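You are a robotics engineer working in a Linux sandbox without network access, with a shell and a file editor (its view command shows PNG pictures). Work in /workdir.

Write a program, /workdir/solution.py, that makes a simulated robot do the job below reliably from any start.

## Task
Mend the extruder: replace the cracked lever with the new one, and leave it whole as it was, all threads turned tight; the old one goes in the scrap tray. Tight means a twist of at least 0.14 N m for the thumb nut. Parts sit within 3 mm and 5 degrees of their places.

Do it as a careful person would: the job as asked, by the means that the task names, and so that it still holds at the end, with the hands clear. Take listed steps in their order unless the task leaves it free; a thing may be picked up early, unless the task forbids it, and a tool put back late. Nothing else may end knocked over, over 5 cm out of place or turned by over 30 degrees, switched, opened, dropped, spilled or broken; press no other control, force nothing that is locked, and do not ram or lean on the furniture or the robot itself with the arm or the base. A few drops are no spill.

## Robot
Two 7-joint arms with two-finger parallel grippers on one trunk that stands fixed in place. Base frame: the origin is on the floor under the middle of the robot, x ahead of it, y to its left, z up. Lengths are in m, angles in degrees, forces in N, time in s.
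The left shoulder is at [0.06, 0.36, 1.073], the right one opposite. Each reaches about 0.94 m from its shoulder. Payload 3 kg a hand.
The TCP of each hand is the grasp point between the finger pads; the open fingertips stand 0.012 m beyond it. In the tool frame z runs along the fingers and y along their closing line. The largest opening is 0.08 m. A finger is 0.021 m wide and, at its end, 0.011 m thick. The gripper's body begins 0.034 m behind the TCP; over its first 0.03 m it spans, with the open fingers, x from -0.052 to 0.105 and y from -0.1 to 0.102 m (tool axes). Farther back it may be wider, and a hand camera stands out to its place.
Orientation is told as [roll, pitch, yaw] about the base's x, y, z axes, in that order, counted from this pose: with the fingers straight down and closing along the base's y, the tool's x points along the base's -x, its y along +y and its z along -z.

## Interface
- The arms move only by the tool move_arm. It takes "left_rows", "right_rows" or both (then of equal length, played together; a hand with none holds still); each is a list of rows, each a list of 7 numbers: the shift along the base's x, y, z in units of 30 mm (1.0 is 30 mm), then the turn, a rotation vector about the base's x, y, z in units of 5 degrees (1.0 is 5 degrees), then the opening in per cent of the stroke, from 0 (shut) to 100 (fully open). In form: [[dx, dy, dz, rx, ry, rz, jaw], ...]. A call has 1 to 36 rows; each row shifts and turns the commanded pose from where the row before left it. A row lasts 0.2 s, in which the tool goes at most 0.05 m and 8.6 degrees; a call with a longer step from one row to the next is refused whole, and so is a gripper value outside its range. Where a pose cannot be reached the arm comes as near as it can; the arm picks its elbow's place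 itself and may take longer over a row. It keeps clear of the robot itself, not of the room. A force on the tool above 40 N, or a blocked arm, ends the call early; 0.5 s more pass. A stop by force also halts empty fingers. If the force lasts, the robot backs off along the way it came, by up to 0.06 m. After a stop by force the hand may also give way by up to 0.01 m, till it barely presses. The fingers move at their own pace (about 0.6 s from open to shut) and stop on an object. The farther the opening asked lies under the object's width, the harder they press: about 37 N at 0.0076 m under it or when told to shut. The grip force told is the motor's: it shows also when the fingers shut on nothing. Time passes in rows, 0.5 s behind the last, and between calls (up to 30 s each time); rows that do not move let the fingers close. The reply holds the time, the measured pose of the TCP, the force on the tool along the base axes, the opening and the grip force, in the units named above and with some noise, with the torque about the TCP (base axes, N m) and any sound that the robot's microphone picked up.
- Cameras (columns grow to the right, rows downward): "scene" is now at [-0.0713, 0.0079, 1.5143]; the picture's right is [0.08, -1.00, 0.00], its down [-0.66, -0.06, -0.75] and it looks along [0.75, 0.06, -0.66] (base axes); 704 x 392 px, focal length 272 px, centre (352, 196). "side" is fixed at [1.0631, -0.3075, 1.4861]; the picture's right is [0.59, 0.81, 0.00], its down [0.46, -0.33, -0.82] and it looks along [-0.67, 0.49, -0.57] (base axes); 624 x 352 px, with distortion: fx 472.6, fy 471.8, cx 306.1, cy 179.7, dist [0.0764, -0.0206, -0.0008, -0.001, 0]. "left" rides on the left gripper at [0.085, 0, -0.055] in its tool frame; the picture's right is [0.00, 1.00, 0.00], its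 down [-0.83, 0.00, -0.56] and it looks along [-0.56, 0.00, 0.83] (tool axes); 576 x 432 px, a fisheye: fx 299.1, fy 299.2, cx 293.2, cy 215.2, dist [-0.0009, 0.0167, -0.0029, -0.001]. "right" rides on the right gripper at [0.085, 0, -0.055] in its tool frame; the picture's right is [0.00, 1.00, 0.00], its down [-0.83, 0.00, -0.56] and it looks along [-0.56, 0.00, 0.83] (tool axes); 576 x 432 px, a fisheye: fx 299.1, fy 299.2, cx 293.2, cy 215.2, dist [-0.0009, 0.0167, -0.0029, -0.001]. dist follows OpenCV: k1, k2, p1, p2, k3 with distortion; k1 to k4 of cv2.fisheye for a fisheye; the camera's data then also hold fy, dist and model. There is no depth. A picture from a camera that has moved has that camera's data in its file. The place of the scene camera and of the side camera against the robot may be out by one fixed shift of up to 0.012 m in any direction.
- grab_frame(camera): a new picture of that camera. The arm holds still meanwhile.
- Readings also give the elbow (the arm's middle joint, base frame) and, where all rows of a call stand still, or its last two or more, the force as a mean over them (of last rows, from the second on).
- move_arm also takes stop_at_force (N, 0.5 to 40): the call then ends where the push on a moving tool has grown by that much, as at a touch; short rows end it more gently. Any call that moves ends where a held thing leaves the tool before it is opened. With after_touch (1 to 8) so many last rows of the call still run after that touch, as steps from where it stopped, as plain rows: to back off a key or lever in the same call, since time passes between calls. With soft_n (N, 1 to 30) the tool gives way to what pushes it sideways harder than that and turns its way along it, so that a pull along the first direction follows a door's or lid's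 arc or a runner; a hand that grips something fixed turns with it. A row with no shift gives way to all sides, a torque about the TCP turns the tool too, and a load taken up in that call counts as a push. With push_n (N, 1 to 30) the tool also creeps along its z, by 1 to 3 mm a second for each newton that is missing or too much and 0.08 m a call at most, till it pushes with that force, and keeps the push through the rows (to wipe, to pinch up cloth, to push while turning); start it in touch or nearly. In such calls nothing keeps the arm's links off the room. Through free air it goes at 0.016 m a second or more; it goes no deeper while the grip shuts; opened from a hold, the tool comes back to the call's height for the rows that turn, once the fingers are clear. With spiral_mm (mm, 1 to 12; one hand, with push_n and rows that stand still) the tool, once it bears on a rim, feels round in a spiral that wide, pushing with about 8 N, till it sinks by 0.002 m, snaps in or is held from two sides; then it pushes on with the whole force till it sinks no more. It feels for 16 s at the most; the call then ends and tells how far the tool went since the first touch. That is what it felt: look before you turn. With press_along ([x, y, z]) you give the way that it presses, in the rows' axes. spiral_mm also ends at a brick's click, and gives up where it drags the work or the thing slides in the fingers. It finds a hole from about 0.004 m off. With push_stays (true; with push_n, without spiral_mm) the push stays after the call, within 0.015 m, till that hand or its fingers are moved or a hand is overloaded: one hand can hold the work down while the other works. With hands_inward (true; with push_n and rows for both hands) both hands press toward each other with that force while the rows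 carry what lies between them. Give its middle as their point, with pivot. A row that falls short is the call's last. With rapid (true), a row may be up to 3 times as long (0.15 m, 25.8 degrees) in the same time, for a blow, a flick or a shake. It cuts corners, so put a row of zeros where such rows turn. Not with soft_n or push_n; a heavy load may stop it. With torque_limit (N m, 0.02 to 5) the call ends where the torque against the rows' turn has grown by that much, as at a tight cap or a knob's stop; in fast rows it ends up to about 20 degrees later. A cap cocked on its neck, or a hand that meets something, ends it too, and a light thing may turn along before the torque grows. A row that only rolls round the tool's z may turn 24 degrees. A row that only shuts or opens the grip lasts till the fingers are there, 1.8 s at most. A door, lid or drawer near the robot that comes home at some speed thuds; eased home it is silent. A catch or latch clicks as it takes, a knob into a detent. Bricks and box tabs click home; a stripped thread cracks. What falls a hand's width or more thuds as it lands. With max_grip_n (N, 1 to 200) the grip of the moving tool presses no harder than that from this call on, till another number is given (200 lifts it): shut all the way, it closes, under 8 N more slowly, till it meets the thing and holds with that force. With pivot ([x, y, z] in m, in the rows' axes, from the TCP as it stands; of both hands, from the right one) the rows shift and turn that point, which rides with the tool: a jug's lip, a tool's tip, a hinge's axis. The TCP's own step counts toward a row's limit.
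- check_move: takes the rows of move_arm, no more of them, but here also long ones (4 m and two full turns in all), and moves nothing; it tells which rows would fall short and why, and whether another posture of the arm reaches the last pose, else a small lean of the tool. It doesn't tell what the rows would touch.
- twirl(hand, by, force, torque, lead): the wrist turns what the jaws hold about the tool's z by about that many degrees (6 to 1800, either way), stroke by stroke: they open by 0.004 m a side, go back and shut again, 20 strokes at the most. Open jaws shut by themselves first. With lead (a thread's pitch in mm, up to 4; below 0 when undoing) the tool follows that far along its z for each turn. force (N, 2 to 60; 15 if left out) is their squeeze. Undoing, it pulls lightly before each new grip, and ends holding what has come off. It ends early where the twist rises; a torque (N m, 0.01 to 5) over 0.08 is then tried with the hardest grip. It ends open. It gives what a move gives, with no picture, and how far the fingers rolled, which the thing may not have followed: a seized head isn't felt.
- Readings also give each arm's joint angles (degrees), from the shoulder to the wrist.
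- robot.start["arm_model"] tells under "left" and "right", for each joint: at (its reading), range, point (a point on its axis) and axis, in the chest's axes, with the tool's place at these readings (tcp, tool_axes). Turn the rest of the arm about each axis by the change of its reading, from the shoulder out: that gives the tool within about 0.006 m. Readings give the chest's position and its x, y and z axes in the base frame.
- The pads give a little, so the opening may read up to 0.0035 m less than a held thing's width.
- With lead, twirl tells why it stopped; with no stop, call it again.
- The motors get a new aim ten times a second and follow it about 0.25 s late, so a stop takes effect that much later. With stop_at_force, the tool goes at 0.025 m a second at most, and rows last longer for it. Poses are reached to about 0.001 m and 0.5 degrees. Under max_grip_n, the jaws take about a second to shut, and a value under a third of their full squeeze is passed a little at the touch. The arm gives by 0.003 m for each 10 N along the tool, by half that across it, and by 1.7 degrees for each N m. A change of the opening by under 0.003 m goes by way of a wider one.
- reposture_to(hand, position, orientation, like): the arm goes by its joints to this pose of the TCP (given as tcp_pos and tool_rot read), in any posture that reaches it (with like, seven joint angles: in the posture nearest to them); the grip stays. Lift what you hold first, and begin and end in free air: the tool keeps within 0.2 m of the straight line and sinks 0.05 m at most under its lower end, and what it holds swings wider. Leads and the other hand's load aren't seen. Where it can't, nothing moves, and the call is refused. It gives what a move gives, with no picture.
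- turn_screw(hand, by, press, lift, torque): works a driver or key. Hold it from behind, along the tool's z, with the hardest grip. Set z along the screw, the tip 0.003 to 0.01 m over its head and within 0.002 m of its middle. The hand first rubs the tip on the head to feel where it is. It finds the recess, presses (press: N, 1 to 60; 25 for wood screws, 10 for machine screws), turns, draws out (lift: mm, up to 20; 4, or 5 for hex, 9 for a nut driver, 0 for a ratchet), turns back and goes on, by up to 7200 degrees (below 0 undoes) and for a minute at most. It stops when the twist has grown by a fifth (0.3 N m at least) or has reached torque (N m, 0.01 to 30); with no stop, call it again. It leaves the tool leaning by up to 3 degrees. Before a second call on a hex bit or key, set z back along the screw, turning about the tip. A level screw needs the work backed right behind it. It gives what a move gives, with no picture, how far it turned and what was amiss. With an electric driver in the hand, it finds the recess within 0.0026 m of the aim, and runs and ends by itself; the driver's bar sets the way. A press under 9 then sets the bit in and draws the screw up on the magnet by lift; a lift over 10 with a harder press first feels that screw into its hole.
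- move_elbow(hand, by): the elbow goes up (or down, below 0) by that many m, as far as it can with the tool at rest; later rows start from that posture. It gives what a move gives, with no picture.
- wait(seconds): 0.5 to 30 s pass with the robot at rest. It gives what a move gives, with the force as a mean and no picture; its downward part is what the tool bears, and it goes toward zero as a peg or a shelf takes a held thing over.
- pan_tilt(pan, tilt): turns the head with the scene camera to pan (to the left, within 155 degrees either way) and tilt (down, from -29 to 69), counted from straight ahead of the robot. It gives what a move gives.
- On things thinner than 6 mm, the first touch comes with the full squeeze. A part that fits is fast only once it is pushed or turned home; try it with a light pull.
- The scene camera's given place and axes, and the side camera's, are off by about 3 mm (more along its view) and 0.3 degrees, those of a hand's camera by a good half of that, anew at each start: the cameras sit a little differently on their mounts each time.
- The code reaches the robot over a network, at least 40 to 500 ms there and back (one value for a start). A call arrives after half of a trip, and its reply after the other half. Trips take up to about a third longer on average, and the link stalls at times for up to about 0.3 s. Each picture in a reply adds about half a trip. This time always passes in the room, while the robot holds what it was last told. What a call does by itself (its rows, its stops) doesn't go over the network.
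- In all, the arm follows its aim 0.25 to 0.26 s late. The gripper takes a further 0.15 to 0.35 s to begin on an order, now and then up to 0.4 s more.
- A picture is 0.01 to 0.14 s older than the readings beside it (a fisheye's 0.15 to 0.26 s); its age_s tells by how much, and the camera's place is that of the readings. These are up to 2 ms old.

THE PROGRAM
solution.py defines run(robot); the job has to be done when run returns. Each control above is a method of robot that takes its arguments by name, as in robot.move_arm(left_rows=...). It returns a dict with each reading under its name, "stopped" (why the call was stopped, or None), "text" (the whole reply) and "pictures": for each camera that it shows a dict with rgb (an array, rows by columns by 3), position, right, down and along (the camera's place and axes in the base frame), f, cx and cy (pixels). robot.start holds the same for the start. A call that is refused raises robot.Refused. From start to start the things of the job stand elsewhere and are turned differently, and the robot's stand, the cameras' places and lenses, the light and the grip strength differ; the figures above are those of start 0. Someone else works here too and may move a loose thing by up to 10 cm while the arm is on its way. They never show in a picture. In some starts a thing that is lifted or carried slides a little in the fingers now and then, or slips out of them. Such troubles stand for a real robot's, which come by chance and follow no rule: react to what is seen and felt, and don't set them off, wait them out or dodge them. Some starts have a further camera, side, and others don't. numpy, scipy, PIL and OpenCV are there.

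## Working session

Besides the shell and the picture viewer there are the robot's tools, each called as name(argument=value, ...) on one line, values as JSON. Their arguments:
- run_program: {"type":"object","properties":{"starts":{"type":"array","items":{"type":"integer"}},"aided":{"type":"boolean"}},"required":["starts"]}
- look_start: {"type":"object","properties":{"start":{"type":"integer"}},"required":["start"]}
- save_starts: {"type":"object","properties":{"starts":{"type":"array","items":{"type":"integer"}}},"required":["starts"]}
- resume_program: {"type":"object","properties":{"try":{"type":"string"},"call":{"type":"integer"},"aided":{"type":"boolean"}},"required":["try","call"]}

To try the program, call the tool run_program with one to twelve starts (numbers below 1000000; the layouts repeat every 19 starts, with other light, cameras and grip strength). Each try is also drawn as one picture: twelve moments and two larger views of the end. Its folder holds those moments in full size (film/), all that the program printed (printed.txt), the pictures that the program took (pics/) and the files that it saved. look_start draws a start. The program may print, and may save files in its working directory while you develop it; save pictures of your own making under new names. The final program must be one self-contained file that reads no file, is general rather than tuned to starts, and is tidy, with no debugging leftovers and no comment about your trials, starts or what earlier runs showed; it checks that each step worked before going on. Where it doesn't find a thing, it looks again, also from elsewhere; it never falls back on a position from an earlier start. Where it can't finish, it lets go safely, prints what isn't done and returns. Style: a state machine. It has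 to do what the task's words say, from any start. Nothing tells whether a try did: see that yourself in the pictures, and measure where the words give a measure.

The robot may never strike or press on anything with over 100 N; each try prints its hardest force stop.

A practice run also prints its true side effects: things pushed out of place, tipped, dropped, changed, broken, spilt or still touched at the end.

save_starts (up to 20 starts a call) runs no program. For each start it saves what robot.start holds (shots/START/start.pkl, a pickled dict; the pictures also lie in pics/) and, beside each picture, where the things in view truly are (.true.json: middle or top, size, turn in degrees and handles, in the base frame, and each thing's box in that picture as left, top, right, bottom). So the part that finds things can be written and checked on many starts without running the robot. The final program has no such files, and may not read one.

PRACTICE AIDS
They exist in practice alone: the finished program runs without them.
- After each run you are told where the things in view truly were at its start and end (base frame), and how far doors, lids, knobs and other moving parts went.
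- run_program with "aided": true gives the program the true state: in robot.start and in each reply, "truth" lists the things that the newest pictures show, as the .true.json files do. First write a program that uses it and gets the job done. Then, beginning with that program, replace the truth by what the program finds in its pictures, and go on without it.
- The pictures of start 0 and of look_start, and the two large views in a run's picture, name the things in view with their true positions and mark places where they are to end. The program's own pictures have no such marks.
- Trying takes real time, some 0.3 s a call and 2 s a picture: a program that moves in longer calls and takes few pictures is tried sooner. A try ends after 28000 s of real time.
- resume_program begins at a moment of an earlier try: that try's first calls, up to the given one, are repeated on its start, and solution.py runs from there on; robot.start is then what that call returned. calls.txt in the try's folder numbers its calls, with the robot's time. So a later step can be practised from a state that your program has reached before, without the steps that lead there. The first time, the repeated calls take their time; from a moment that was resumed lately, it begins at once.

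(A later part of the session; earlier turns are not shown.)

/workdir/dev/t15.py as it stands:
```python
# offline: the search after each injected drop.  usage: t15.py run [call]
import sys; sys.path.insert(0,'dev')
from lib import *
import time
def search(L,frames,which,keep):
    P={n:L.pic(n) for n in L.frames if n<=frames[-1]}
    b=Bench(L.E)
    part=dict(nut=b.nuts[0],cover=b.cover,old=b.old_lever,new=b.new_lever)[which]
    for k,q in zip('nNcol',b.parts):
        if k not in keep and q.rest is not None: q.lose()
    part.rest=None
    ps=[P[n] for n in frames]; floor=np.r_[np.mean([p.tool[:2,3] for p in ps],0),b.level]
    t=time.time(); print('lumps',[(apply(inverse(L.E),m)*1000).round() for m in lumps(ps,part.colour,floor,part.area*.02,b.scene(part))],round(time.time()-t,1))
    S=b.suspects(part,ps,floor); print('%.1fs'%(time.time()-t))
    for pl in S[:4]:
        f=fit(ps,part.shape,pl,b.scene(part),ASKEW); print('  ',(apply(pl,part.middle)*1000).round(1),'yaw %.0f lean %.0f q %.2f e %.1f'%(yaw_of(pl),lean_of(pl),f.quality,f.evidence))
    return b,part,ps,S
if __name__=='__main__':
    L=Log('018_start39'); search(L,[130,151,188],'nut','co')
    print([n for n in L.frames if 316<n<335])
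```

View /workdir/runs/021_start41/film.png

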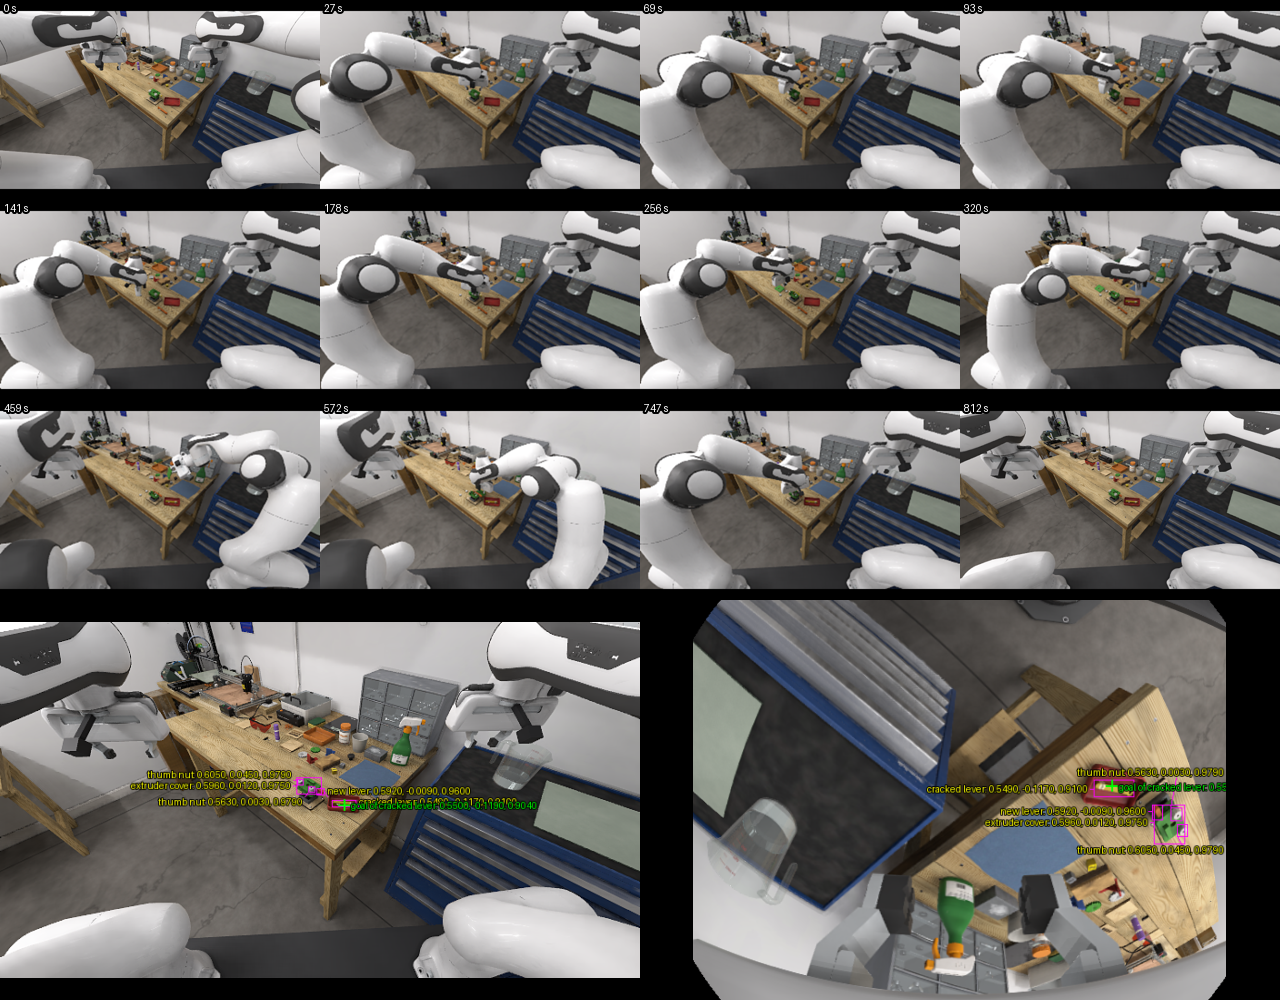

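```bash
cd /workdir; grep -v "^   saved" runs/021_start41/trace.txt | sed -n '/^#222/,/^#252/p' | cut -c1-230
```

```text
#222  R look<view<calibrate
   calibrated right q 0.78 mount [-1.14 -0.64 -0.27 -0.15  0.23 -0.56] extruder [ 595.3    12.09  900.12   -0.     -0.   -135.37] from [ 595.2    12.65  900.16   -0.     -0.   -135.09]
#223 410.2 R go<park<use n24 d[-184.5 -409.7  223.9] r-190 | [ 391.4 -399.7 1250.6] [0.1, -0.2, -0.2] F[0.3, 0.1, -1.1] T0.02 g80.0/0 j3 28 j7 -30
#224 414.9 L go<travel<take n20 d[ 350.82 -244.95 -229.88] r-138 | [ 740.3  154.7 1023.7] [0.3, 21.9, -137.9] F[0.2, -0.4, 0.7] T0.04 g66.9/0 j3 38 j7 -94
#225 416.8 L go<travel<take n6 d[  3.12   1.05 -79.71] r0 | [743.7 158.  944.7] [0.1, 22.2, -137.7] F[0.2, -0.9, -1.0] T-0.02 g66.9/0 j3 34 j7 -88
#227  L look<take<right
   fit recognise<sight<take green q 0.97 e 1.6 at [729.45 140.89 905.77] yaw 42.2 lean 163.3 moved [-0.29 -0.34  0.16 -0.09 -0.   -0.02]
#228 419.2 L go<take<right n1 d[-0.46 -2.47 -0.37] r-0 | [743.1 154.7 944.4] [0.1, 22.1, -137.7] F[0.6, 0.3, 0.4] T0.01 g66.9/0 j3 34 j7 -88
#229 421.1 L go<take<right n6 d[  0.04   0.73 -28.27] r-0 | [744.  154.8 916.6] [0.5, 21.7, -137.6] F[0.3, -0.2, -0.3] T0.02 g66.9/0 j3 32 j7 -87
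#230 422.2 L shift<align<take n2 d[-0.86  0.63  0.  ] r0 | [743.1 155.  916.9] [0.5, 21.7, -137.5] F[0.2, -1.9, 0.0] T-0.05 g66.9/0 j3 32 j7 -87
#231 423.9 L shift<set_fingers<take n1 d[0. 0. 0.] r0 | [742.8 155.2 916.4] [0.2, 21.4, -137.6] F[0.06, 0.26, -0.04] T-0.01 g53.7/37 j3 32 j7 -87
#232 425.4 L shift<take<right n4 d[ 0.  0. 20.] r0 | [742.8 155.6 936.7] [0.2, 21.4, -137.6] F[0.1, -0.3, 0.3] T-0.01 g53.9/37 j3 33 j7 -88
   plan direct cover 0.0s cost inf None
   plan stopover cover 0.2s cost inf None
   plan direct cover 0.0s cost inf None
#233 427.0 L raise_elbow<carry<hover | [742.8 155.3 936.4] [0.2, 21.4, -137.6] F[0.5, 0.2, -0.9] T-0.01 g53.9/37 j3 28 j7 -90 !left hand out of reach, approached as far as the arm can: row 1
#234 435.1 L carry<hover<right n34 d[ -63.66 -251.01  127.84] r30 | [ 680.2  -95.6 1065.9] [22.8, -56.0, -116.8] F[-0.6, -0.1, -0.7] T0.03 g53.9/37 j3 70 j7 -86
#236  L look<check_hold<hover
   fit check_hold<hover<right green q 0.93 e 1.4 at [ 675.91 -109.13 1083.26] yaw 30.8 lean 95.7 moved [ 0.1   0.01 -0.55 -0.04 -0.03  0.2 ]
   fit check_hold<hover<right green q 0.95 e 1.4 at [ 676.   -108.82 1083.09] yaw 31.9 lean 96.0 moved [ 0.39  0.03 -0.9  -0.15  0.41  0.23]
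#237 441.8 R go<hand_over<right n21 d[ 298.42  252.16 -141.46] r108 | [ 687.2 -147.3 1110.5] [-26.8, -54.6, 122.1] F[-0.9, 0.5, 0.6] T-0.02 g22.4/0 j3 33 j7 -126
#239  L look<hand_over<right
#241  R look<hand_over<right
   fit hand_over<right<carry_out green q 0.67 e 1.1 at [ 676.53 -107.59 1082.5 ] yaw 32.0 lean 95.7 moved [ 0.22  1.13 -0.56  0.08 -0.41  1.66]
#242 445.7 R go<hand_over<right n1 d[ 4.16  2.58 -0.96] r1 | [ 692.  -146.2 1108.8] [-27.4, -54.5, 123.5] F[-0.5, 0.8, 0.3] T0.03 g22.4/0 j3 33 j7 -127
#243 447.6 R go<hand_over<right n6 d[ -1.24  24.61 -14.72] r0 | [ 692.2 -121.6 1093.9] [-27.9, -54.9, 124.4] F[0.2, 0.6, 0.1] T0.03 g22.4/0 j3 34 j7 -127
#244 448.9 R shift<set_fingers<hand_over n1 d[0. 0. 0.] r0 | [ 691.5 -121.9 1093.7] [-27.8, -54.9, 124.4] F[-1.67, -0.05, 0.24] T0.03 g10.9/37 j3 34 j7 -127
#245 450.1 L shift<set_fingers<hand_over n1 d[0. 0. 0.] r0 | [ 680.1  -94.9 1065.4] [23.1, -55.9, -117.3] F[1.48, 0.06, 0.17] T0.01 g66.0/0 j3 71 j7 -86
#246 452.0 L shift<hand_over<right n6 d[ 0.04 47.98 28.88] r0 | [ 680.   -47.5 1093.7] [23.1, -55.9, -117.4] F[0.0, 0.1, 0.6] T-0.02 g66.0/0 j3 75 j7 -87
#247 453.9 L raise_elbow<park<hand_over | [ 680.9  -47.1 1093.5] [23.1, -56.0, -117.4] F[-0.6, 0.0, -0.6] T0.03 g66.0/0 j3 35 j7 -114 !left hand out of reach, approached as far as the arm can: row 1
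#248 458.8 L go<park<hand_over n21 d[-290.9  447.   159.6] r105 | [ 387.8  399.9 1251.5] [-0.1, 0.2, 0.2] F[0.7, 0.6, 0.6] T-0.01 g66.0/0 j3 20 j7 -22
   plan direct cover 0.0s cost inf None
   plan stopover cover 0.9s cost 5.5 right grip [-9.78 14.   23.92] lean [-0. 38.  0.] yaw 180 -> uv [ 27.44 124.37   8.4 ] -75
DROP cover uv [ 27. 124.  66.]
#249 466.3 R carry<hover<carry_out n27 d[ -24.56   14.66 -112.92] r-100 | [ 666.3 -106.5  982.3] [-5.9, 8.6, 13.0] F[-0.5, 0.2, 0.2] T0.01 g13.1/0 j3 -9 j7 9
#250 467.3 R shift<carry<hover n1 d[0. 0. 0.] r0 | [ 666.3 -106.6  982.1] [-5.9, 8.6, 12.6] F[-0.15, -0.28, -0.09] T0.0 g0.2/28 j3 -9 j7 10
Setback (refit the cover): inj
Recover
#251 468.8 R shift<set_fingers<recover n1 d[0. 0. 0.] r0 | [ 666.3 -106.7  982.1] [-5.9, 8.6, 12.6] F[0.27, -0.22, -0.14] T0.0 g5.8/0 j3 -9 j7 10
#252 469.9 R go<rise<recover n2 d[ 0.    0.   43.02] r0 | [ 666.7 -106.7 1025.1] [-5.9, 8.6, 12.6] F[0.8, 0.3, -0.3] T0.03 g5.8/0 j3 -9 j7 10
```

```bash
cd /workdir; grep -v "^   saved" runs/021_start45/trace.txt | sed -n '/^#118/,/^#152/p' | cut -c1-230 | grep -v "go<rise\|go<travel<view"
```

```text
#118 218.3 L shift<unscrew<undo_nuts n1 d[0.  0.  1.5] r0 | [598.6 109.  989.9] [-0.4, 0.0, 177.8] F[0.5, 0.0, -5.1] T0.01 g19.0/48 j3 34 j7 -150
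#119 221.8 L roll<stroke<unscrew n14 d[ 0. -0.  0.] r253 | [598.2 109.1 990.7] [-0.2, -0.3, 70.7] F[-0.29, -0.04, 0.1] T0.03 g19.0/47 j3 7 j7 97
#120 223.7 L shift<is_held_back<unscrew n6 d[0. 0. 8.] r0 | [598.  109.  998.1] [-0.2, -0.3, 70.7] F[-0.3, -0.3, -0.5] T0.01 g19.0/46 j3 7 j7 97
   plan stopover thumb nut 0.7s cost 1.8 left grip [ 0.    0.   14.06] lean [0. 0. 0.] yaw 0 -> uv [-124.78   14.1     6.  ] 15
DROP thumb nut uv [-39.  -3. 100.]
#121 232.7 L carry<hover<carry_out n32 d[101.53  68.77 -13.38] r-191 | [700.7 178.  986.3] [-0.2, 0.2, -120.3] F[-0.6, 0.4, 1.0] T0.0 g20.8/0 j3 22 j7 -98
#122 234.0 L shift<carry<hover n1 d[0. 0. 0.] r0 | [700.8 178.4 985.4] [-0.2, 0.2, -120.3] F[0.06, 0.16, 0.15] T0.0 g0.0/37 j3 22 j7 -98
Setback (undo the thumb nuts): inj
Recover
#123 235.3 L shift<set_fingers<recover n1 d[0. 0. 0.] r0 | [700.8 178.4 985.3] [-0.2, 0.2, -120.2] F[0.3, -0.13, -0.19] T-0.03 g6.0/0 j3 22 j7 -98
Undo the thumb nuts
#127  L look<view<view_by_any_arm
#130  L look<view<view_by_any_arm
#133  L look<view<view_by_any_arm
#137  L look<view<view_by_any_arm
#142  L look<view<view_by_any_arm
   fit recognise<hunt<is_known grey q 0.78 e 1.3 at [679.57 245.52 904.12] yaw 20.3 lean 11.5 moved [ 0.76 -0.61  0.13 -0.01 -0.01 -0.76]
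   fit recognise<hunt<is_known grey q 0.60 e 0.5 at [678.49 247.43 904.71] yaw 11.3 lean 29.3 moved [ 0.32 -0.45  0.08 -0.01 -0.01 -0.06]
   fit recognise<hunt<is_known grey q 0.75 e 1.2 at [679.07 243.47 904.52] yaw 13.8 lean 21.4 moved [ 0.62 -0.66  0.06  0.01 -0.01 -0.06]
   fit recognise<hunt<is_known grey q 0.73 e 1.1 at [680.03 242.91 904.66] yaw 41.5 lean 21.4 moved [ 0.66 -0.71  0.06  0.01 -0.    0.21]
   fit recognise<hunt<is_known grey q 0.34 e -0.8 at [679.95 244.91 904.99] yaw 139.9 lean 73.5 moved [ 0.34 -1.12 -0.01 -0.01  0.01  0.89]
Lift off the cover
   plan stopover cover 0.8s cost 3.0 left grip [ 0. 14. 20.] lean [0. 0. 0.] yaw 0 -> uv [-204.04  -19.69    8.4 ] 75
#144 275.3 L go<travel<take n3 d[  -4.22 -116.41   -0.45] r15 | [ 638.4  110.  1025. ] [0.0, 0.4, -134.9] F[0.7, -0.7, -1.0] T0.0 g22.3/0 j3 26 j7 -105
#145 276.2 L go<travel<take n1 d[ 1.98 -0.91 -9.95] r0 | [ 641.   108.2 1015.5] [-0.2, 0.0, -135.1] F[0.7, 0.0, 0.0] T0.0 g22.3/0 j3 26 j7 -105
#147  L look<take<carry_out
   fit recognise<sight<take green q 0.79 e 1.0 at [631.16 118.1  975.48] yaw -134.9 lean 0.0 moved [ 0.69 -0.87  0.03  0.02  0.01  0.01]
#148 279.8 L go<take<carry_out n6 d[ -0.02  -0.38 -28.32] r0 | [642.2 107.9 997. ] [0.1, -0.4, -135.1] F[-0.5, -0.3, -0.7] T0.0 g22.3/0 j3 26 j7 -105 STOP stopped in row 6 (left hand): the force on the tool changed by as much as w
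Setback (lift off the cover): stopped in row 6 (left hand): the force on the tool changed by as much as was asked; the commanded pose now lies on the row's line, as far along as the tool got
Recover
Lift off the cover
   plan stopover cover 1.1s cost 4.0 left grip [ 0. 14. 20.] lean [0. 0. 0.] yaw 0 -> uv [-204.04  -19.69    8.4 ] 75
#150 282.7 L go<travel<take n1 d[ -0.12  -0.98 -10.02] r0 | [ 640.4  107.9 1015.7] [0.1, 0.2, -134.6] F[0.3, 0.1, -0.5] T-0.01 g22.3/0 j3 26 j7 -105
#152  L look<take<carry_out
```

```bash
cd /workdir; grep -v "^   saved" runs/021_start47/trace.txt | awk '/^#/ && / R /' | cut -c1-200 | awk -F'|' '{split($2,a,/[][]/); split(a[2],p," "); if (p[2]<-100) print}' | head -40; grep -n "hand_over\|drag" runs/021_start47/trace.txt | cut -c1-200
```

```text
#1 4.3 R go<park<use n8 d[-254.6 -133.1   63.3] r0 | [ 389.3 -397.  1253.9] [0.1, -0.2, 0.0] F[0.5, 0.0, 0.3] T0.0 g80.0/0 j3 -4 j7 -4
#153 288.7 R go<travel<view n12 d[ 224.36 -401.05   -4.51] r-40 | [ 835.9 -359.4 1025.1] [-0.4, -0.2, 160.4] F[0.0, 1.0, 0.7] T0.01 g80.0/0 j3 31 j7 -152
#154 289.8 R go<travel<view n1 d[ 1.26  0.55 -5.46] r-0 | [ 838.6 -359.2 1019.1] [0.2, 0.1, 159.9] F[-0.5, -0.2, -1.0] T0.02 g80.0/0 j3 30 j7 -152
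#157 292.3 R go<travel<view n1 d[-1.44  0.35  0.44] r0 | [ 837.1 -358.7 1019.5] [0.2, 0.1, 159.9] F[0.4, 0.4, 0.0] T0.01 g80.0/0 j3 31 j7 -152
#160 295.3 R go<rise<travel n1 d[0.   0.   5.69] r0 | [ 836.  -357.8 1024.6] [0.2, 0.1, 159.9] F[0.8, 0.9, 0.8] T-0.04 g80.0/0 j3 31 j7 -152
#186 348.8 R go<park<use n12 d[-133.9 -385.7  229.6] r-29 | [ 387.9 -399.8 1254.9] [0.5, -0.1, 0.3] F[0.1, -0.5, 0.0] T0.03 g25.5/0 j3 -15 j7 4
#290 566.2 R go<park<use n12 d[-223.7 -304.   226.5] r-37 | [ 390.1 -398.6 1252.9] [-0.3, -0.1, 0.0] F[-0.6, 0.5, 0.6] T0.02 g16.6/0 j3 -16 j7 6
```

View /workdir/runs/021_start47/film.png

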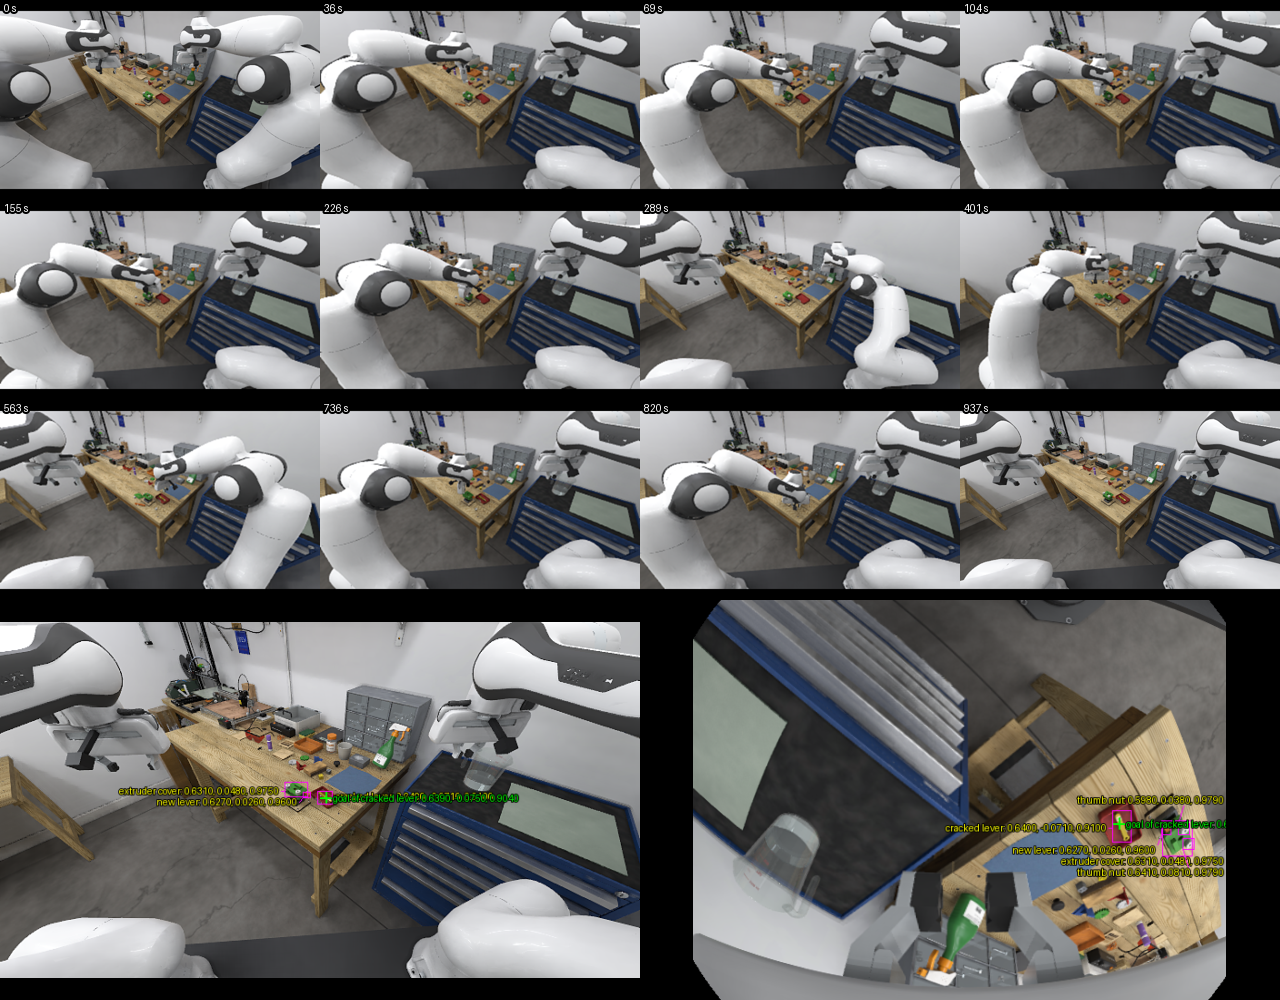

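```bash
cd /workdir; grep -v "^   saved" runs/021_start47/trace.txt | sed -n '/^#118/,/^#168/p' | cut -c1-200 | grep -v "go<rise\|calibrate \|look<view<calib"; echo; grep -v "^   saved" runs/021_start49/trace.txt | sed -n '/^#63 /,/^#89 /p' | cut -c1-200 | grep -v "go<rise\|calibrate \|look<view<calib"
```

```text
#118 220.1 L shift<unscrew<undo_nuts n1 d[0.  0.  1.5] r0 | [598.   38.1 989.7] [-0.3, -0.1, 170.2] F[-0.4, -1.5, -2.7] T0.01 g19.2/36 j3 35 j7 -149
#119 223.6 L roll<stroke<unscrew n14 d[0. 0. 0.] r252 | [599.   38.4 991. ] [-0.2, 0.1, 62.3] F[-0.37, 0.06, -0.09] T0.01 g19.2/36 j3 2 j7 94
#120 225.5 L shift<is_held_back<unscrew n6 d[0. 0. 8.] r0 | [598.8  38.5 998.7] [-0.3, 0.1, 62.3] F[-0.1, -0.3, 0.3] T0.0 g19.2/36 j3 2 j7 94
   plan stopover thumb nut 0.8s cost 1.6 left grip [ 0.    0.   13.69] lean [0. 0. 0.] yaw 0 -> uv [133.01 -42.5    6.  ] 15
DROP thumb nut uv [ 30. -16.  98.]
#121 233.0 L carry<hover<carry_out n25 d[-15.3   -9.04   7.37] r-182 | [ 583.5   30.1 1006.2] [0.0, 0.0, -120.1] F[0.3, -0.2, 1.6] T0.01 g20.0/0 j3 24 j7 -82
#122 234.3 L shift<carry<hover n1 d[0. 0. 0.] r0 | [ 583.3   29.6 1006.4] [0.0, -0.1, -120.1] F[0.06, -0.08, 0.3] T0.03 g0.0/25 j3 24 j7 -82
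Setback (undo the thumb nuts): inj
Recover
#123 236.0 L shift<set_fingers<recover n1 d[0. 0. 0.] r0 | [ 583.3   29.6 1006.5] [0.0, -0.1, -120.1] F[-0.21, 0.14, 0.02] T0.0 g5.8/0 j3 24 j7 -82
Undo the thumb nuts
#125 239.7 L go<travel<view n10 d[-0.11 -0.31 74.27] r-80 | [ 583.1   29.6 1099.7] [0.1, 0.3, 160.0] F[-0.2, 0.0, -0.2] T0.0 g79.8/0 j3 34 j7 -163
#127  L look<view<view_by_any_arm
#128 244.9 L go<travel<view n14 d[0.19 0.19 0.67] r110 | [ 583.1   29.3 1098.7] [0.1, -0.4, -90.2] F[0.6, 0.3, 0.0] T0.0 g79.8/0 j3 24 j7 -55
#130  L look<view<view_by_any_arm
#131 250.2 L go<travel<view n14 d[0.19 0.19 1.67] r110 | [ 582.6   29.5 1100.8] [-0.4, 0.0, 20.5] F[0.6, 0.6, -0.2] T-0.01 g79.8/0 j3 15 j7 55
#133  L look<view<view_by_any_arm
#134 258.1 L go<park<use n12 d[-192.5  370.7  152.5] r-20 | [ 390.5  401.5 1252.1] [0.1, -0.2, -0.2] F[0.5, -0.1, -0.1] T-0.01 g79.8/0 j3 -9 j7 -1
#135 261.7 R go<travel<view n14 d[ 260.44  438.53 -225.63] r-20 | [ 649.    41.2 1027.5] [-0.3, 0.3, -20.0] F[0.1, 0.8, 0.0] T0.0 g80.0/0 j3 21 j7 61
#139 266.5 R go<travel<view n7 d[  5.39 -15.7   10.55] r30 | [ 655.9   25.  1044.6] [20.1, 0.0, 9.9] F[0.4, 0.3, -0.4] T-0.01 g80.0/0 j3 33 j7 19
#142 272.1 R go<travel<view n16 d[-39.37  63.23 -15.59] r104 | [ 615.2   89.8 1029.5] [0.3, 19.9, 110.3] F[-0.1, -0.1, 0.1] T-0.02 g80.0/0 j3 32 j7 -54
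#146 276.9 R go<travel<view n8 d[-16.87 -49.04  10.85] r33 | [ 598.8   41.5 1046.2] [-20.2, 0.5, 140.0] F[-0.4, 0.6, -0.7] T0.01 g80.0/0 j3 54 j7 -91
#149 279.8 R raise_elbow<travel<view | [ 598.3   40.6 1045.2] [-20.1, 0.2, 139.9] F[0.8, -0.7, -0.8] T0.01 g80.0/0 j3 45 j7 -95 !right hand out of reach, approached as far as the arm can: row 1
#150 282.5 R go<travel<view n10 d[ 13.85   0.93 -16.93] r60 | [ 612.8   42.1 1029.5] [0.2, -0.3, -159.9] F[1.1, 0.0, -0.2] T0.0 g80.0/0 j3 49 j7 -148
   calibrated right q 0.77 mount [ 0.11  1.08 -1.72  0.18  0.    0.16] extruder [ 630.91   47.83  900.09   -0.     -0.   -134.95] from [ 630.94   48.37  900.27   -0.     -0.   -135.01]
#153 288.7 R go<travel<view n12 d[ 224.36 -401.05   -4.51] r-40 | [ 835.9 -359.4 1025.1] [-0.4, -0.2, 160.4] F[0.0, 1.0, 0.7] T0.01 g80.0/0 j3 31 j7 -152
#154 289.8 R go<travel<view n1 d[ 1.26  0.55 -5.46] r-0 | [ 838.6 -359.2 1019.1] [0.2, 0.1, 159.9] F[-0.5, -0.2, -1.0] T0.02 g80.0/0 j3 30 j7 -152
#156  R look<view<view_by_any_arm
#157 292.3 R go<travel<view n1 d[-1.44  0.35  0.44] r0 | [ 837.1 -358.7 1019.5] [0.2, 0.1, 159.9] F[0.4, 0.4, 0.0] T0.01 g80.0/0 j3 31 j7 -152
#159  R look<view<view_by_any_arm
   fit recognise<hunt<is_known grey q 0.00 e -1.5 at [ 874.75 -372.53  909.64] yaw 149.7 lean 90.0 moved [ 0. -0. -0.  0.  0.  0.]
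   fit recognise<hunt<is_known grey q 0.00 e -1.5 at [ 874.8  -373.15  909.64] yaw 119.9 lean 90.0 moved [ 0. -0.  0.  0.  0.  0.]
   fit recognise<hunt<is_known grey q 0.00 e -1.5 at [ 874.75 -372.53  909.64] yaw 149.7 lean 90.0 moved [ 0. -0. -0.  0.  0.  0.]
   fit recognise<hunt<is_known grey q 0.00 e -1.5 at [ 874.8  -373.15  909.64] yaw 119.9 lean 90.0 moved [ 0. -0.  0.  0.  0.  0.]
#161 298.7 R go<travel<view n13 d[-277.98  396.96   64.97] r20 | [ 560.4   38.6 1088.5] [0.0, 0.3, 179.7] F[0.5, -0.1, 0.0] T-0.02 g80.0/0 j3 50 j7 -130
#163  R look<view<view_by_any_arm
#164 305.2 R go<travel<view n21 d[77.11  7.3   0.87] r-170 | [ 637.1   45.4 1088.6] [0.1, 0.2, 10.0] F[-0.5, -0.7, 0.8] T0.0 g80.0/0 j3 20 j7 30
#166  R look<view<view_by_any_arm
   fit recognise<hunt<is_known grey q 0.76 e 1.2 at [598.27  37.94 979.72] yaw -134.7 lean 0.0 moved [ 0.25 -1.22  0.15 -0.   -0.01  0.5 ]
#167 308.8 R go<travel<reach_for_nut n5 d[-38.9   -7.4  -63.91] r-37 | [ 597.1   36.7 1025.3] [-0.2, -0.2, -27.2] F[0.4, 0.2, -0.1] T0.0 g27.5/0 j3 18 j7 69
#168 309.9 R go<travel<reach_for_nut n2 d[  1.3    1.2  -19.58] r0 | [ 599.2   37.5 1006. ] [0.1, 0.1, -26.4] F[0.4, 0.2, 0.1] T-0.01 g27.5/0 j3 18 j7 68

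#63 118.2 L shift<set_fingers<regrip n1 d[0. 0. 0.] r0 | [606.2  45.3 990.1] [-0.1, 0.4, 170.4] F[0.01, -0.98, -0.23] T-0.07 g19.0/41 j3 36 j7 -149
#64 119.2 L shift<unscrew<undo_nuts n1 d[0.  0.  1.5] r0 | [606.2  45.3 990.1] [-0.2, 0.4, 170.4] F[0.1, -0.7, -1.8] T0.0 g19.0/41 j3 36 j7 -149
#65 122.7 L roll<stroke<unscrew n14 d[0. 0. 0.] r252 | [605.1  44.6 991.8] [-0.1, 0.4, 62.8] F[-3.63, -0.37, 0.41] T-0.03 g19.0/41 j3 3 j7 93
#66 124.6 L shift<is_held_back<unscrew n6 d[0. 0. 8.] r0 | [606.   45.7 999. ] [-0.1, 0.3, 62.5] F[-0.5, -0.4, -0.6] T-0.01 g19.0/41 j3 3 j7 93
   plan stopover thumb nut 0.9s cost 1.9 left grip [ 0.    0.   14.03] lean [0. 0. 0.] yaw 0 -> uv [-161.78  -44.83    6.  ] 45
#67 128.7 L carry<hover<carry_out n31 d[ 72.63 113.21 -59.62] r-153 | [654.6 121.7 959.3] [-0.1, 0.2, 62.5] F[0.6, -0.1, -0.5] T-0.03 g0.2/32 j3 0 j7 84 STOP stopped in row 10 (left hand): the held th
Setback (undo the thumb nuts): stopped in row 10 (left hand): the held thing left the tool; the commanded pose is now the measured one
Recover
#68 130.1 L shift<set_fingers<recover n1 d[0. 0. 0.] r0 | [654.2 120.7 958.9] [-0.1, 0.3, 62.5] F[-0.22, 0.01, 0.03] T0.01 g6.1/0 j3 0 j7 84
Undo the thumb nuts
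#70 132.9 L go<travel<view n5 d[ 0.8   0.27 74.75] r-33 | [ 655.3  120.9 1099.8] [0.0, -0.1, 29.6] F[0.4, -0.3, 0.3] T-0.03 g79.4/0 j3 4 j7 52
#72  L look<view<view_by_any_arm
#73 138.1 L go<travel<view n14 d[-0.7   0.77  0.85] r-110 | [ 653.9  122.3 1100.8] [0.0, 0.1, -80.0] F[0.0, -0.1, -0.1] T0.03 g79.4/0 j3 14 j7 -56
#75  L look<view<view_by_any_arm
#76 143.2 L go<travel<view n14 d[ 0.7  -0.73 -0.55] r-110 | [ 653.7  120.7 1101.5] [-0.1, 0.0, 169.9] F[-0.2, -0.2, -0.9] T0.02 g79.4/0 j3 26 j7 -163
#78  L look<view<view_by_any_arm
#79 155.2 L go<travel<view n3 d[-67.33 -51.22 -76.15] r20 | [ 585.9   70.1 1025. ] [0.2, -0.2, -170.1] F[0.0, 0.5, 0.4] T-0.01 g79.4/0 j3 26 j7 -137
#80 156.1 L go<travel<view n1 d[ 0.37 -0.82 -5.28] r0 | [ 586.2   68.5 1019.6] [-0.1, 0.1, -170.1] F[0.4, -0.4, -1.1] T-0.02 g79.4/0 j3 26 j7 -136
#82  L look<view<view_by_any_arm
#84 163.5 L go<travel<view n21 d[79.06  7.83 -0.05] r170 | [ 666.5   77.6 1025.2] [0.2, 0.3, 0.1] F[-0.6, -0.8, 0.3] T-0.03 g79.4/0 j3 5 j7 26
#85 164.4 L go<travel<view n1 d[-0.84 -1.37 -5.48] r-0 | [ 666.1   75.6 1019.4] [-0.3, -0.3, -0.2] F[-0.7, -0.9, -0.9] T-0.01 g79.4/0 j3 5 j7 26
#87  L look<view<view_by_any_arm
   fit recognise<hunt<is_known grey q 0.60 e 0.4 at [625.79  76.39 909.7 ] yaw 124.6 lean 90.0 moved [ 0.13  0.16 -0.02  0.   -0.01 -1.13]
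   fit recognise<hunt<is_known grey q 0.60 e 0.4 at [625.93  76.45 910.1 ] yaw 124.8 lean 86.9 moved [ 0.16  0.17 -0.01 -0.02  0.03  0.32]
   fit recognise<hunt<is_known grey q 0.59 e 0.4 at [625.95  76.43 910.15] yaw 124.8 lean 86.8 moved [ 0.19  0.12 -0.01 -0.02  0.02  0.52]
   fit recognise<hunt<is_known grey q 0.61 e 0.4 at [625.94  76.44 910.14] yaw 124.8 lean 86.7 moved [ 0.17  0.19 -0.01 -0.02  0.03  0.08]
   fit recognise<hunt<is_known grey q 0.58 e 0.3 at [625.95  76.43 910.19] yaw 124.6 lean 86.6 moved [ 0.21  0.16 -0.02 -0.02  0.03  0.62]
   fit recognise<hunt<is_known grey q 0.54 e 0.2 at [625.89  76.38 910.21] yaw 126.2 lean 86.5 moved [ 0.14  0.17 -0.03 -0.02  0.03  0.72]
   fit recognise<hunt<is_known grey q 0.59 e 0.4 at [625.76  76.41 909.69] yaw 124.3 lean 90.0 moved [ 0.12  0.26 -0.03  0.01 -0.01  0.87]
   fit recognise<hunt<is_known grey q 0.60 e 0.5 at [625.74  76.44 909.68] yaw 124.1 lean 90.0 moved [ 0.09  0.27 -0.03  0.01 -0.01  0.64]
   fit recognise<hunt<is_known grey q 0.58 e 0.4 at [625.73  76.44 909.67] yaw 123.9 lean 90.0 moved [ 0.09  0.3  -0.04  0.01 -0.01  1.  ]
   fit recognise<hunt<is_known grey q 0.58 e 0.3 at [625.91  76.52 910.1 ] yaw 123.7 lean 86.6 moved [ 0.19  0.25 -0.04 -0.02  0.03  1.79]
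   fit recognise<hunt<is_known grey q 0.60 e 0.5 at [625.74  76.45 909.71] yaw 125.7 lean 90.0 moved [ 0.01  0.27 -0.02  0.   -0.   -4.42]
   fit recognise<hunt<is_known grey q 0.55 e 0.3 at [625.81  76.31 909.65] yaw 122.7 lean 90.0 moved [ 0.2   0.42 -0.04 -0.   -0.01  6.71]
   fit recognise<hunt<is_known grey q 0.49 e -0.0 at [626.02  76.47 911.64] yaw 128.4 lean 91.9 moved [ 0.68  0.27 -0.04  0.01 -0.01 -1.5 ]
   fit recognise<hunt<is_known grey q 0.47 e -0.1 at [624.75  75.71 910.97] yaw 113.2 lean 109.9 moved [ 1.28  0.67 -0.   -0.01  0.    4.13]
   fit recognise<hunt<is_known grey q 0.50 e -0.0 at [624.76  76.32 911.73] yaw 111.5 lean 112.8 moved [ 1.48  1.   -0.03  0.01  0.   -0.15]
   fit recognise<hunt<is_known grey q 0.56 e 0.2 at [626.57  76.95 910.48] yaw 127.9 lean 81.1 moved [ 0.91  0.72  0.77  4.19 -7.97  2.27]
   fit recognise<hunt<is_known grey q 0.57 e 0.3 at [626.66  76.81 910.66] yaw 128.0 lean 80.8 moved [ 0.89  0.54  0.54  0.79 -6.85  3.46]
   fit recognise<hunt<is_known grey q 0.55 e 0.2 at [626.64  76.81 910.71] yaw 127.8 lean 80.6 moved [ 0.88  0.5   0.55  1.25 -6.7   3.43]
   fit recognise<hunt<is_known grey q 0.57 e 0.3 at [626.73  76.81 910.46] yaw 128.2 lean 80.7 moved [ 0.96  0.56  0.31  1.13 -6.52  3.36]
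   fit recognise<hunt<is_known grey q 0.55 e 0.2 at [626.64  76.8  910.69] yaw 127.9 lean 80.7 moved [ 0.89  0.53  0.48  1.02 -6.57  3.72]
   fit recognise<hunt<is_known grey q 0.60 e 0.4 at [626.65  76.89 910.64] yaw 135.5 lean 80.8 moved [ 0.9   0.68  0.4   0.7  -6.56  5.66]
   fit recognise<hunt<is_known grey q 0.50 e -0.0 at [626.14  76.85 912.27] yaw 127.5 lean 80.9 moved [  0.49   0.7    2.55   0.5  -10.77   4.52]
   fit recognise<hunt<is_known grey q 0.57 e 0.3 at [626.6   76.99 910.63] yaw 128.1 lean 81.2 moved [ 0.94  0.82  0.92  3.44 -8.31  4.72]
   fit recognise<hunt<is_known grey q 0.55 e 0.2 at [626.58  76.99 910.38] yaw 127.4 lean 81.1 moved [ 0.94  0.85  0.67  4.05 -7.96  4.57]
   fit recognise<hunt<is_known grey q 0.54 e 0.2 at [626.53  76.87 910.85] yaw 127.6 lean 81.1 moved [ 0.82  0.59  0.72  0.69 -6.28  5.71]
   fit recognise<hunt<is_known grey q 0.58 e 0.3 at [626.61  76.88 910.74] yaw 129.2 lean 81.3 moved [ 0.88  0.69  1.    4.98 -7.1  -0.87]
   fit recognise<hunt<is_known grey q 0.57 e 0.3 at [625.73  76.46 909.47] yaw 123.3 lean 89.6 moved [ 0.12  0.56 -0.22 -0.54 -0.7   7.32]
   fit recognise<hunt<is_known grey q 0.55 e 0.2 at [625.65  76.61 909.6 ] yaw 124.3 lean 89.3 moved [ 0.31  0.41 -2.07 -1.7  -4.6  -5.2 ]
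   fit recognise<hunt<is_known grey q 0.50 e -0.0 at [625.21  76.38 909.97] yaw 119.7 lean 94.9 moved [  1.74   1.34  -1.     1.46 -16.85   0.77]
   fit recognise<hunt<is_known grey q 0.55 e 0.2 at [625.59  76.51 909.48] yaw 122.6 lean 91.2 moved [  2.31   1.18  -2.28  12.05 -17.93   3.05]
#89 177.3 L go<travel<reach_for_nut n26 d[-102.99  -72.97   -0.75] r-207 | [ 562.     3.1 1025.7] [0.0, 0.2, 152.9] F[0.1, 0.4, -1.1] T-0.02 g27.9/0 j3 35 j7 -164
```

```bash
cd /workdir; cat dev/t25.py dev/t23.py dev/t19.py; cat dev/view.py | head -40
```

```text
import sys; sys.path.insert(0,'dev')
from lib import *
from t15 import search
for run,fr,which,keep,c in (('019_start41',[150,153,156,159,162],'cover','o',(.741,.109,.906,-22,163)),('019_start44',[165,168,171,174,177],'cover','o',(.681,-.105,.913,-147,170)),('019_start48',[233,236,239,242,245],'cover','',(.725,-.02,.919,-133,148)),('019_start46',[240,243,246,249,252],'cover','',(.725,.154,.919,-133,16)),('019_start46',[401,404,407],'nut','c',(.524,.015,.91,93,90)),('019_start45',[179,182,185,189,193],'old','',(.584,.059,.913,174,90)),('019_start47',[249,252,255,259,264],'new','',(.67,.111,.908,-22,90))):
    if sys.argv[1:] and which not in sys.argv[1:]: continue
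    L=Log(run); print(run,which,'TRUE',c); b,part,ps,S=search(L,fr[:3],which,keep)
    if fr[3:] and S:
        close=[L.pic(n) for n in fr[3:]]; pt=apply(S[0],part.middle); near=[s for s in S if np.linalg.norm(apply(s,part.middle)-pt)<.02]
        for sp in (LYING,ASKEW):
            for f in best_first([fit(close,part.shape,g,b.scene(part),sp) for g in near],0.4)[:3]: print('    close',sp is ASKEW,(apply(f.place,part.middle)*1000).round(1),'yaw %.0f lean %.0f q %.2f e %.1f'%(yaw_of(f.place),lean_of(f.place),f.quality,f.evidence))
# lists the hunts of logged runs
import sys; sys.path.insert(0,'dev')
from lib import *
def hunts(run):
    f=glob.glob(f'runs/{run}*')[0]; out=[]; cur=None
    for l in open(f+('/trace.txt' if os.path.exists(f+'/trace.txt') else '/printed.txt')):
        if l.startswith('DROP'): cur=[l.strip(),[],[]]; out.append(cur)
        m=re.match(r'#(\d+)  [LR] look<view<view_by_any',l)
        if m and cur and len(cur[1])<5: cur[1].append(int(m.group(1)))
        if cur and 'TRUE' in l and len(cur[1])<=1 and cur[0].split()[1] in l: cur[2].append(l.strip()[5:])
    return out
if __name__=='__main__':
  for s in (41,44,45,46,47,48,49):
    for h in hunts(f'019_start{s}'): print(s,*h)
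# usage: t19.py run frame which x y z yaw  -> overlay + mask
import sys; sys.path.insert(0,'dev')
from lib import *
def show(run,n,which,at,yaw,roll=0,keep='',spread=LYING):
    L=Log(run); P={k:L.pic(k) for k in L.frames if k<=n}; p=P[n]
    b=Bench(L.E); part=dict(nut=b.nuts[0],cover=b.cover,old=b.old_lever,new=b.new_lever,tray=b.tray)[which]
    for k,q in zip('nNcol',b.parts):
        if k not in keep and q.rest is not None: q.lose()
    g=flat(*np.array(at)*MM,yaw)@pose(turn=(roll,0,0))@flat(*-part.middle); scene=b.scene(part)
    f=fit([p],part.shape,g,scene,spread); print('q',f.quality,six(inverse(g)@f.place))
    sc=scene+[(part.shape,f.place)]
    for piece,h,pts,rays,ac in visible_edges(p,part.shape,f.place,sc): print(' piece',part.shape.index(piece),h,len(pts))
    for piece in part.shape:
        ed=measure_edges(p,[piece],f.place,sc,2); print(len(ed.points),round(ed.wanted,2),np.round(misses(inverse(p.camera)@f.place,ed),1))
    a=draw(p,[(part.shape,f.place)],sc,reach=2,sc=5); q=copy.copy(p); 
    px=p.pixels(apply(inverse(p.camera)@f.place,corners_of(part.shape))); lo=np.maximum(px.min(0)-15,0).astype(int); hi=(px.max(0)+15).astype(int)
    m=cv2.resize(np.repeat(p.share[part.colour][lo[1]:hi[1],lo[0]:hi[0],None]*255,3,2).astype(np.uint8),(a.shape[1],a.shape[0]))
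    cv2.imwrite('v/a.png',np.hstack([a,m])); return p,part,f
import copy
if __name__=='__main__':
    p,part,f=show('020_start59',180,'new',(718.3,44.07,906),-66.5)
    red,blue=p.chroma
    for x in (0,10,30,50,70,78):
        q=p.pixels(apply(inverse(p.camera)@f.place,[(x*MM,y*MM,12*MM) for y in (4.5,0)])).round().astype(int)
        print(x,[(round(float(red[b_,a]),2),round(float(blue[b_,a]),2)) for a,b_ in q],p.rgb[q[0][1],q[0][0]])
import sys,pickle,cv2,numpy as np
def load(f): return pickle.load(open(f,'rb'))
def montage(ims,out,cols=2):
    h=max(i.shape[0] for i in ims); w=max(i.shape[1] for i in ims)
    ims=[cv2.copyMakeBorder(i,0,h-i.shape[0],0,w-i.shape[1],cv2.BORDER_CONSTANT) for i in ims]
    while len(ims)%cols: ims.append(ims[0]*0)
    cv2.imwrite(out,np.vstack([np.hstack(ims[i:i+cols]) for i in range(0,len(ims),cols)]))
if __name__=='__main__':
    out=sys.argv[1]; x0,y0,x1,y1,sc,cols=map(float,sys.argv[2].split(','))
    ims=[]
    for f in sys.argv[3:]:
        im=load(f)['rgb'][:,:,::-1] if f.endswith('pkl') else cv2.imread(f)
        im=cv2.resize(im[int(y0):int(y1),int(x0):int(x1)],None,fx=sc,fy=sc,interpolation=cv2.INTER_CUBIC)
        cv2.putText(im,f.split('/')[-1][:-4],(5,18),0,0.6,(255,0,255),2); ims.append(im)
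    montage(ims,out,int(cols))
```

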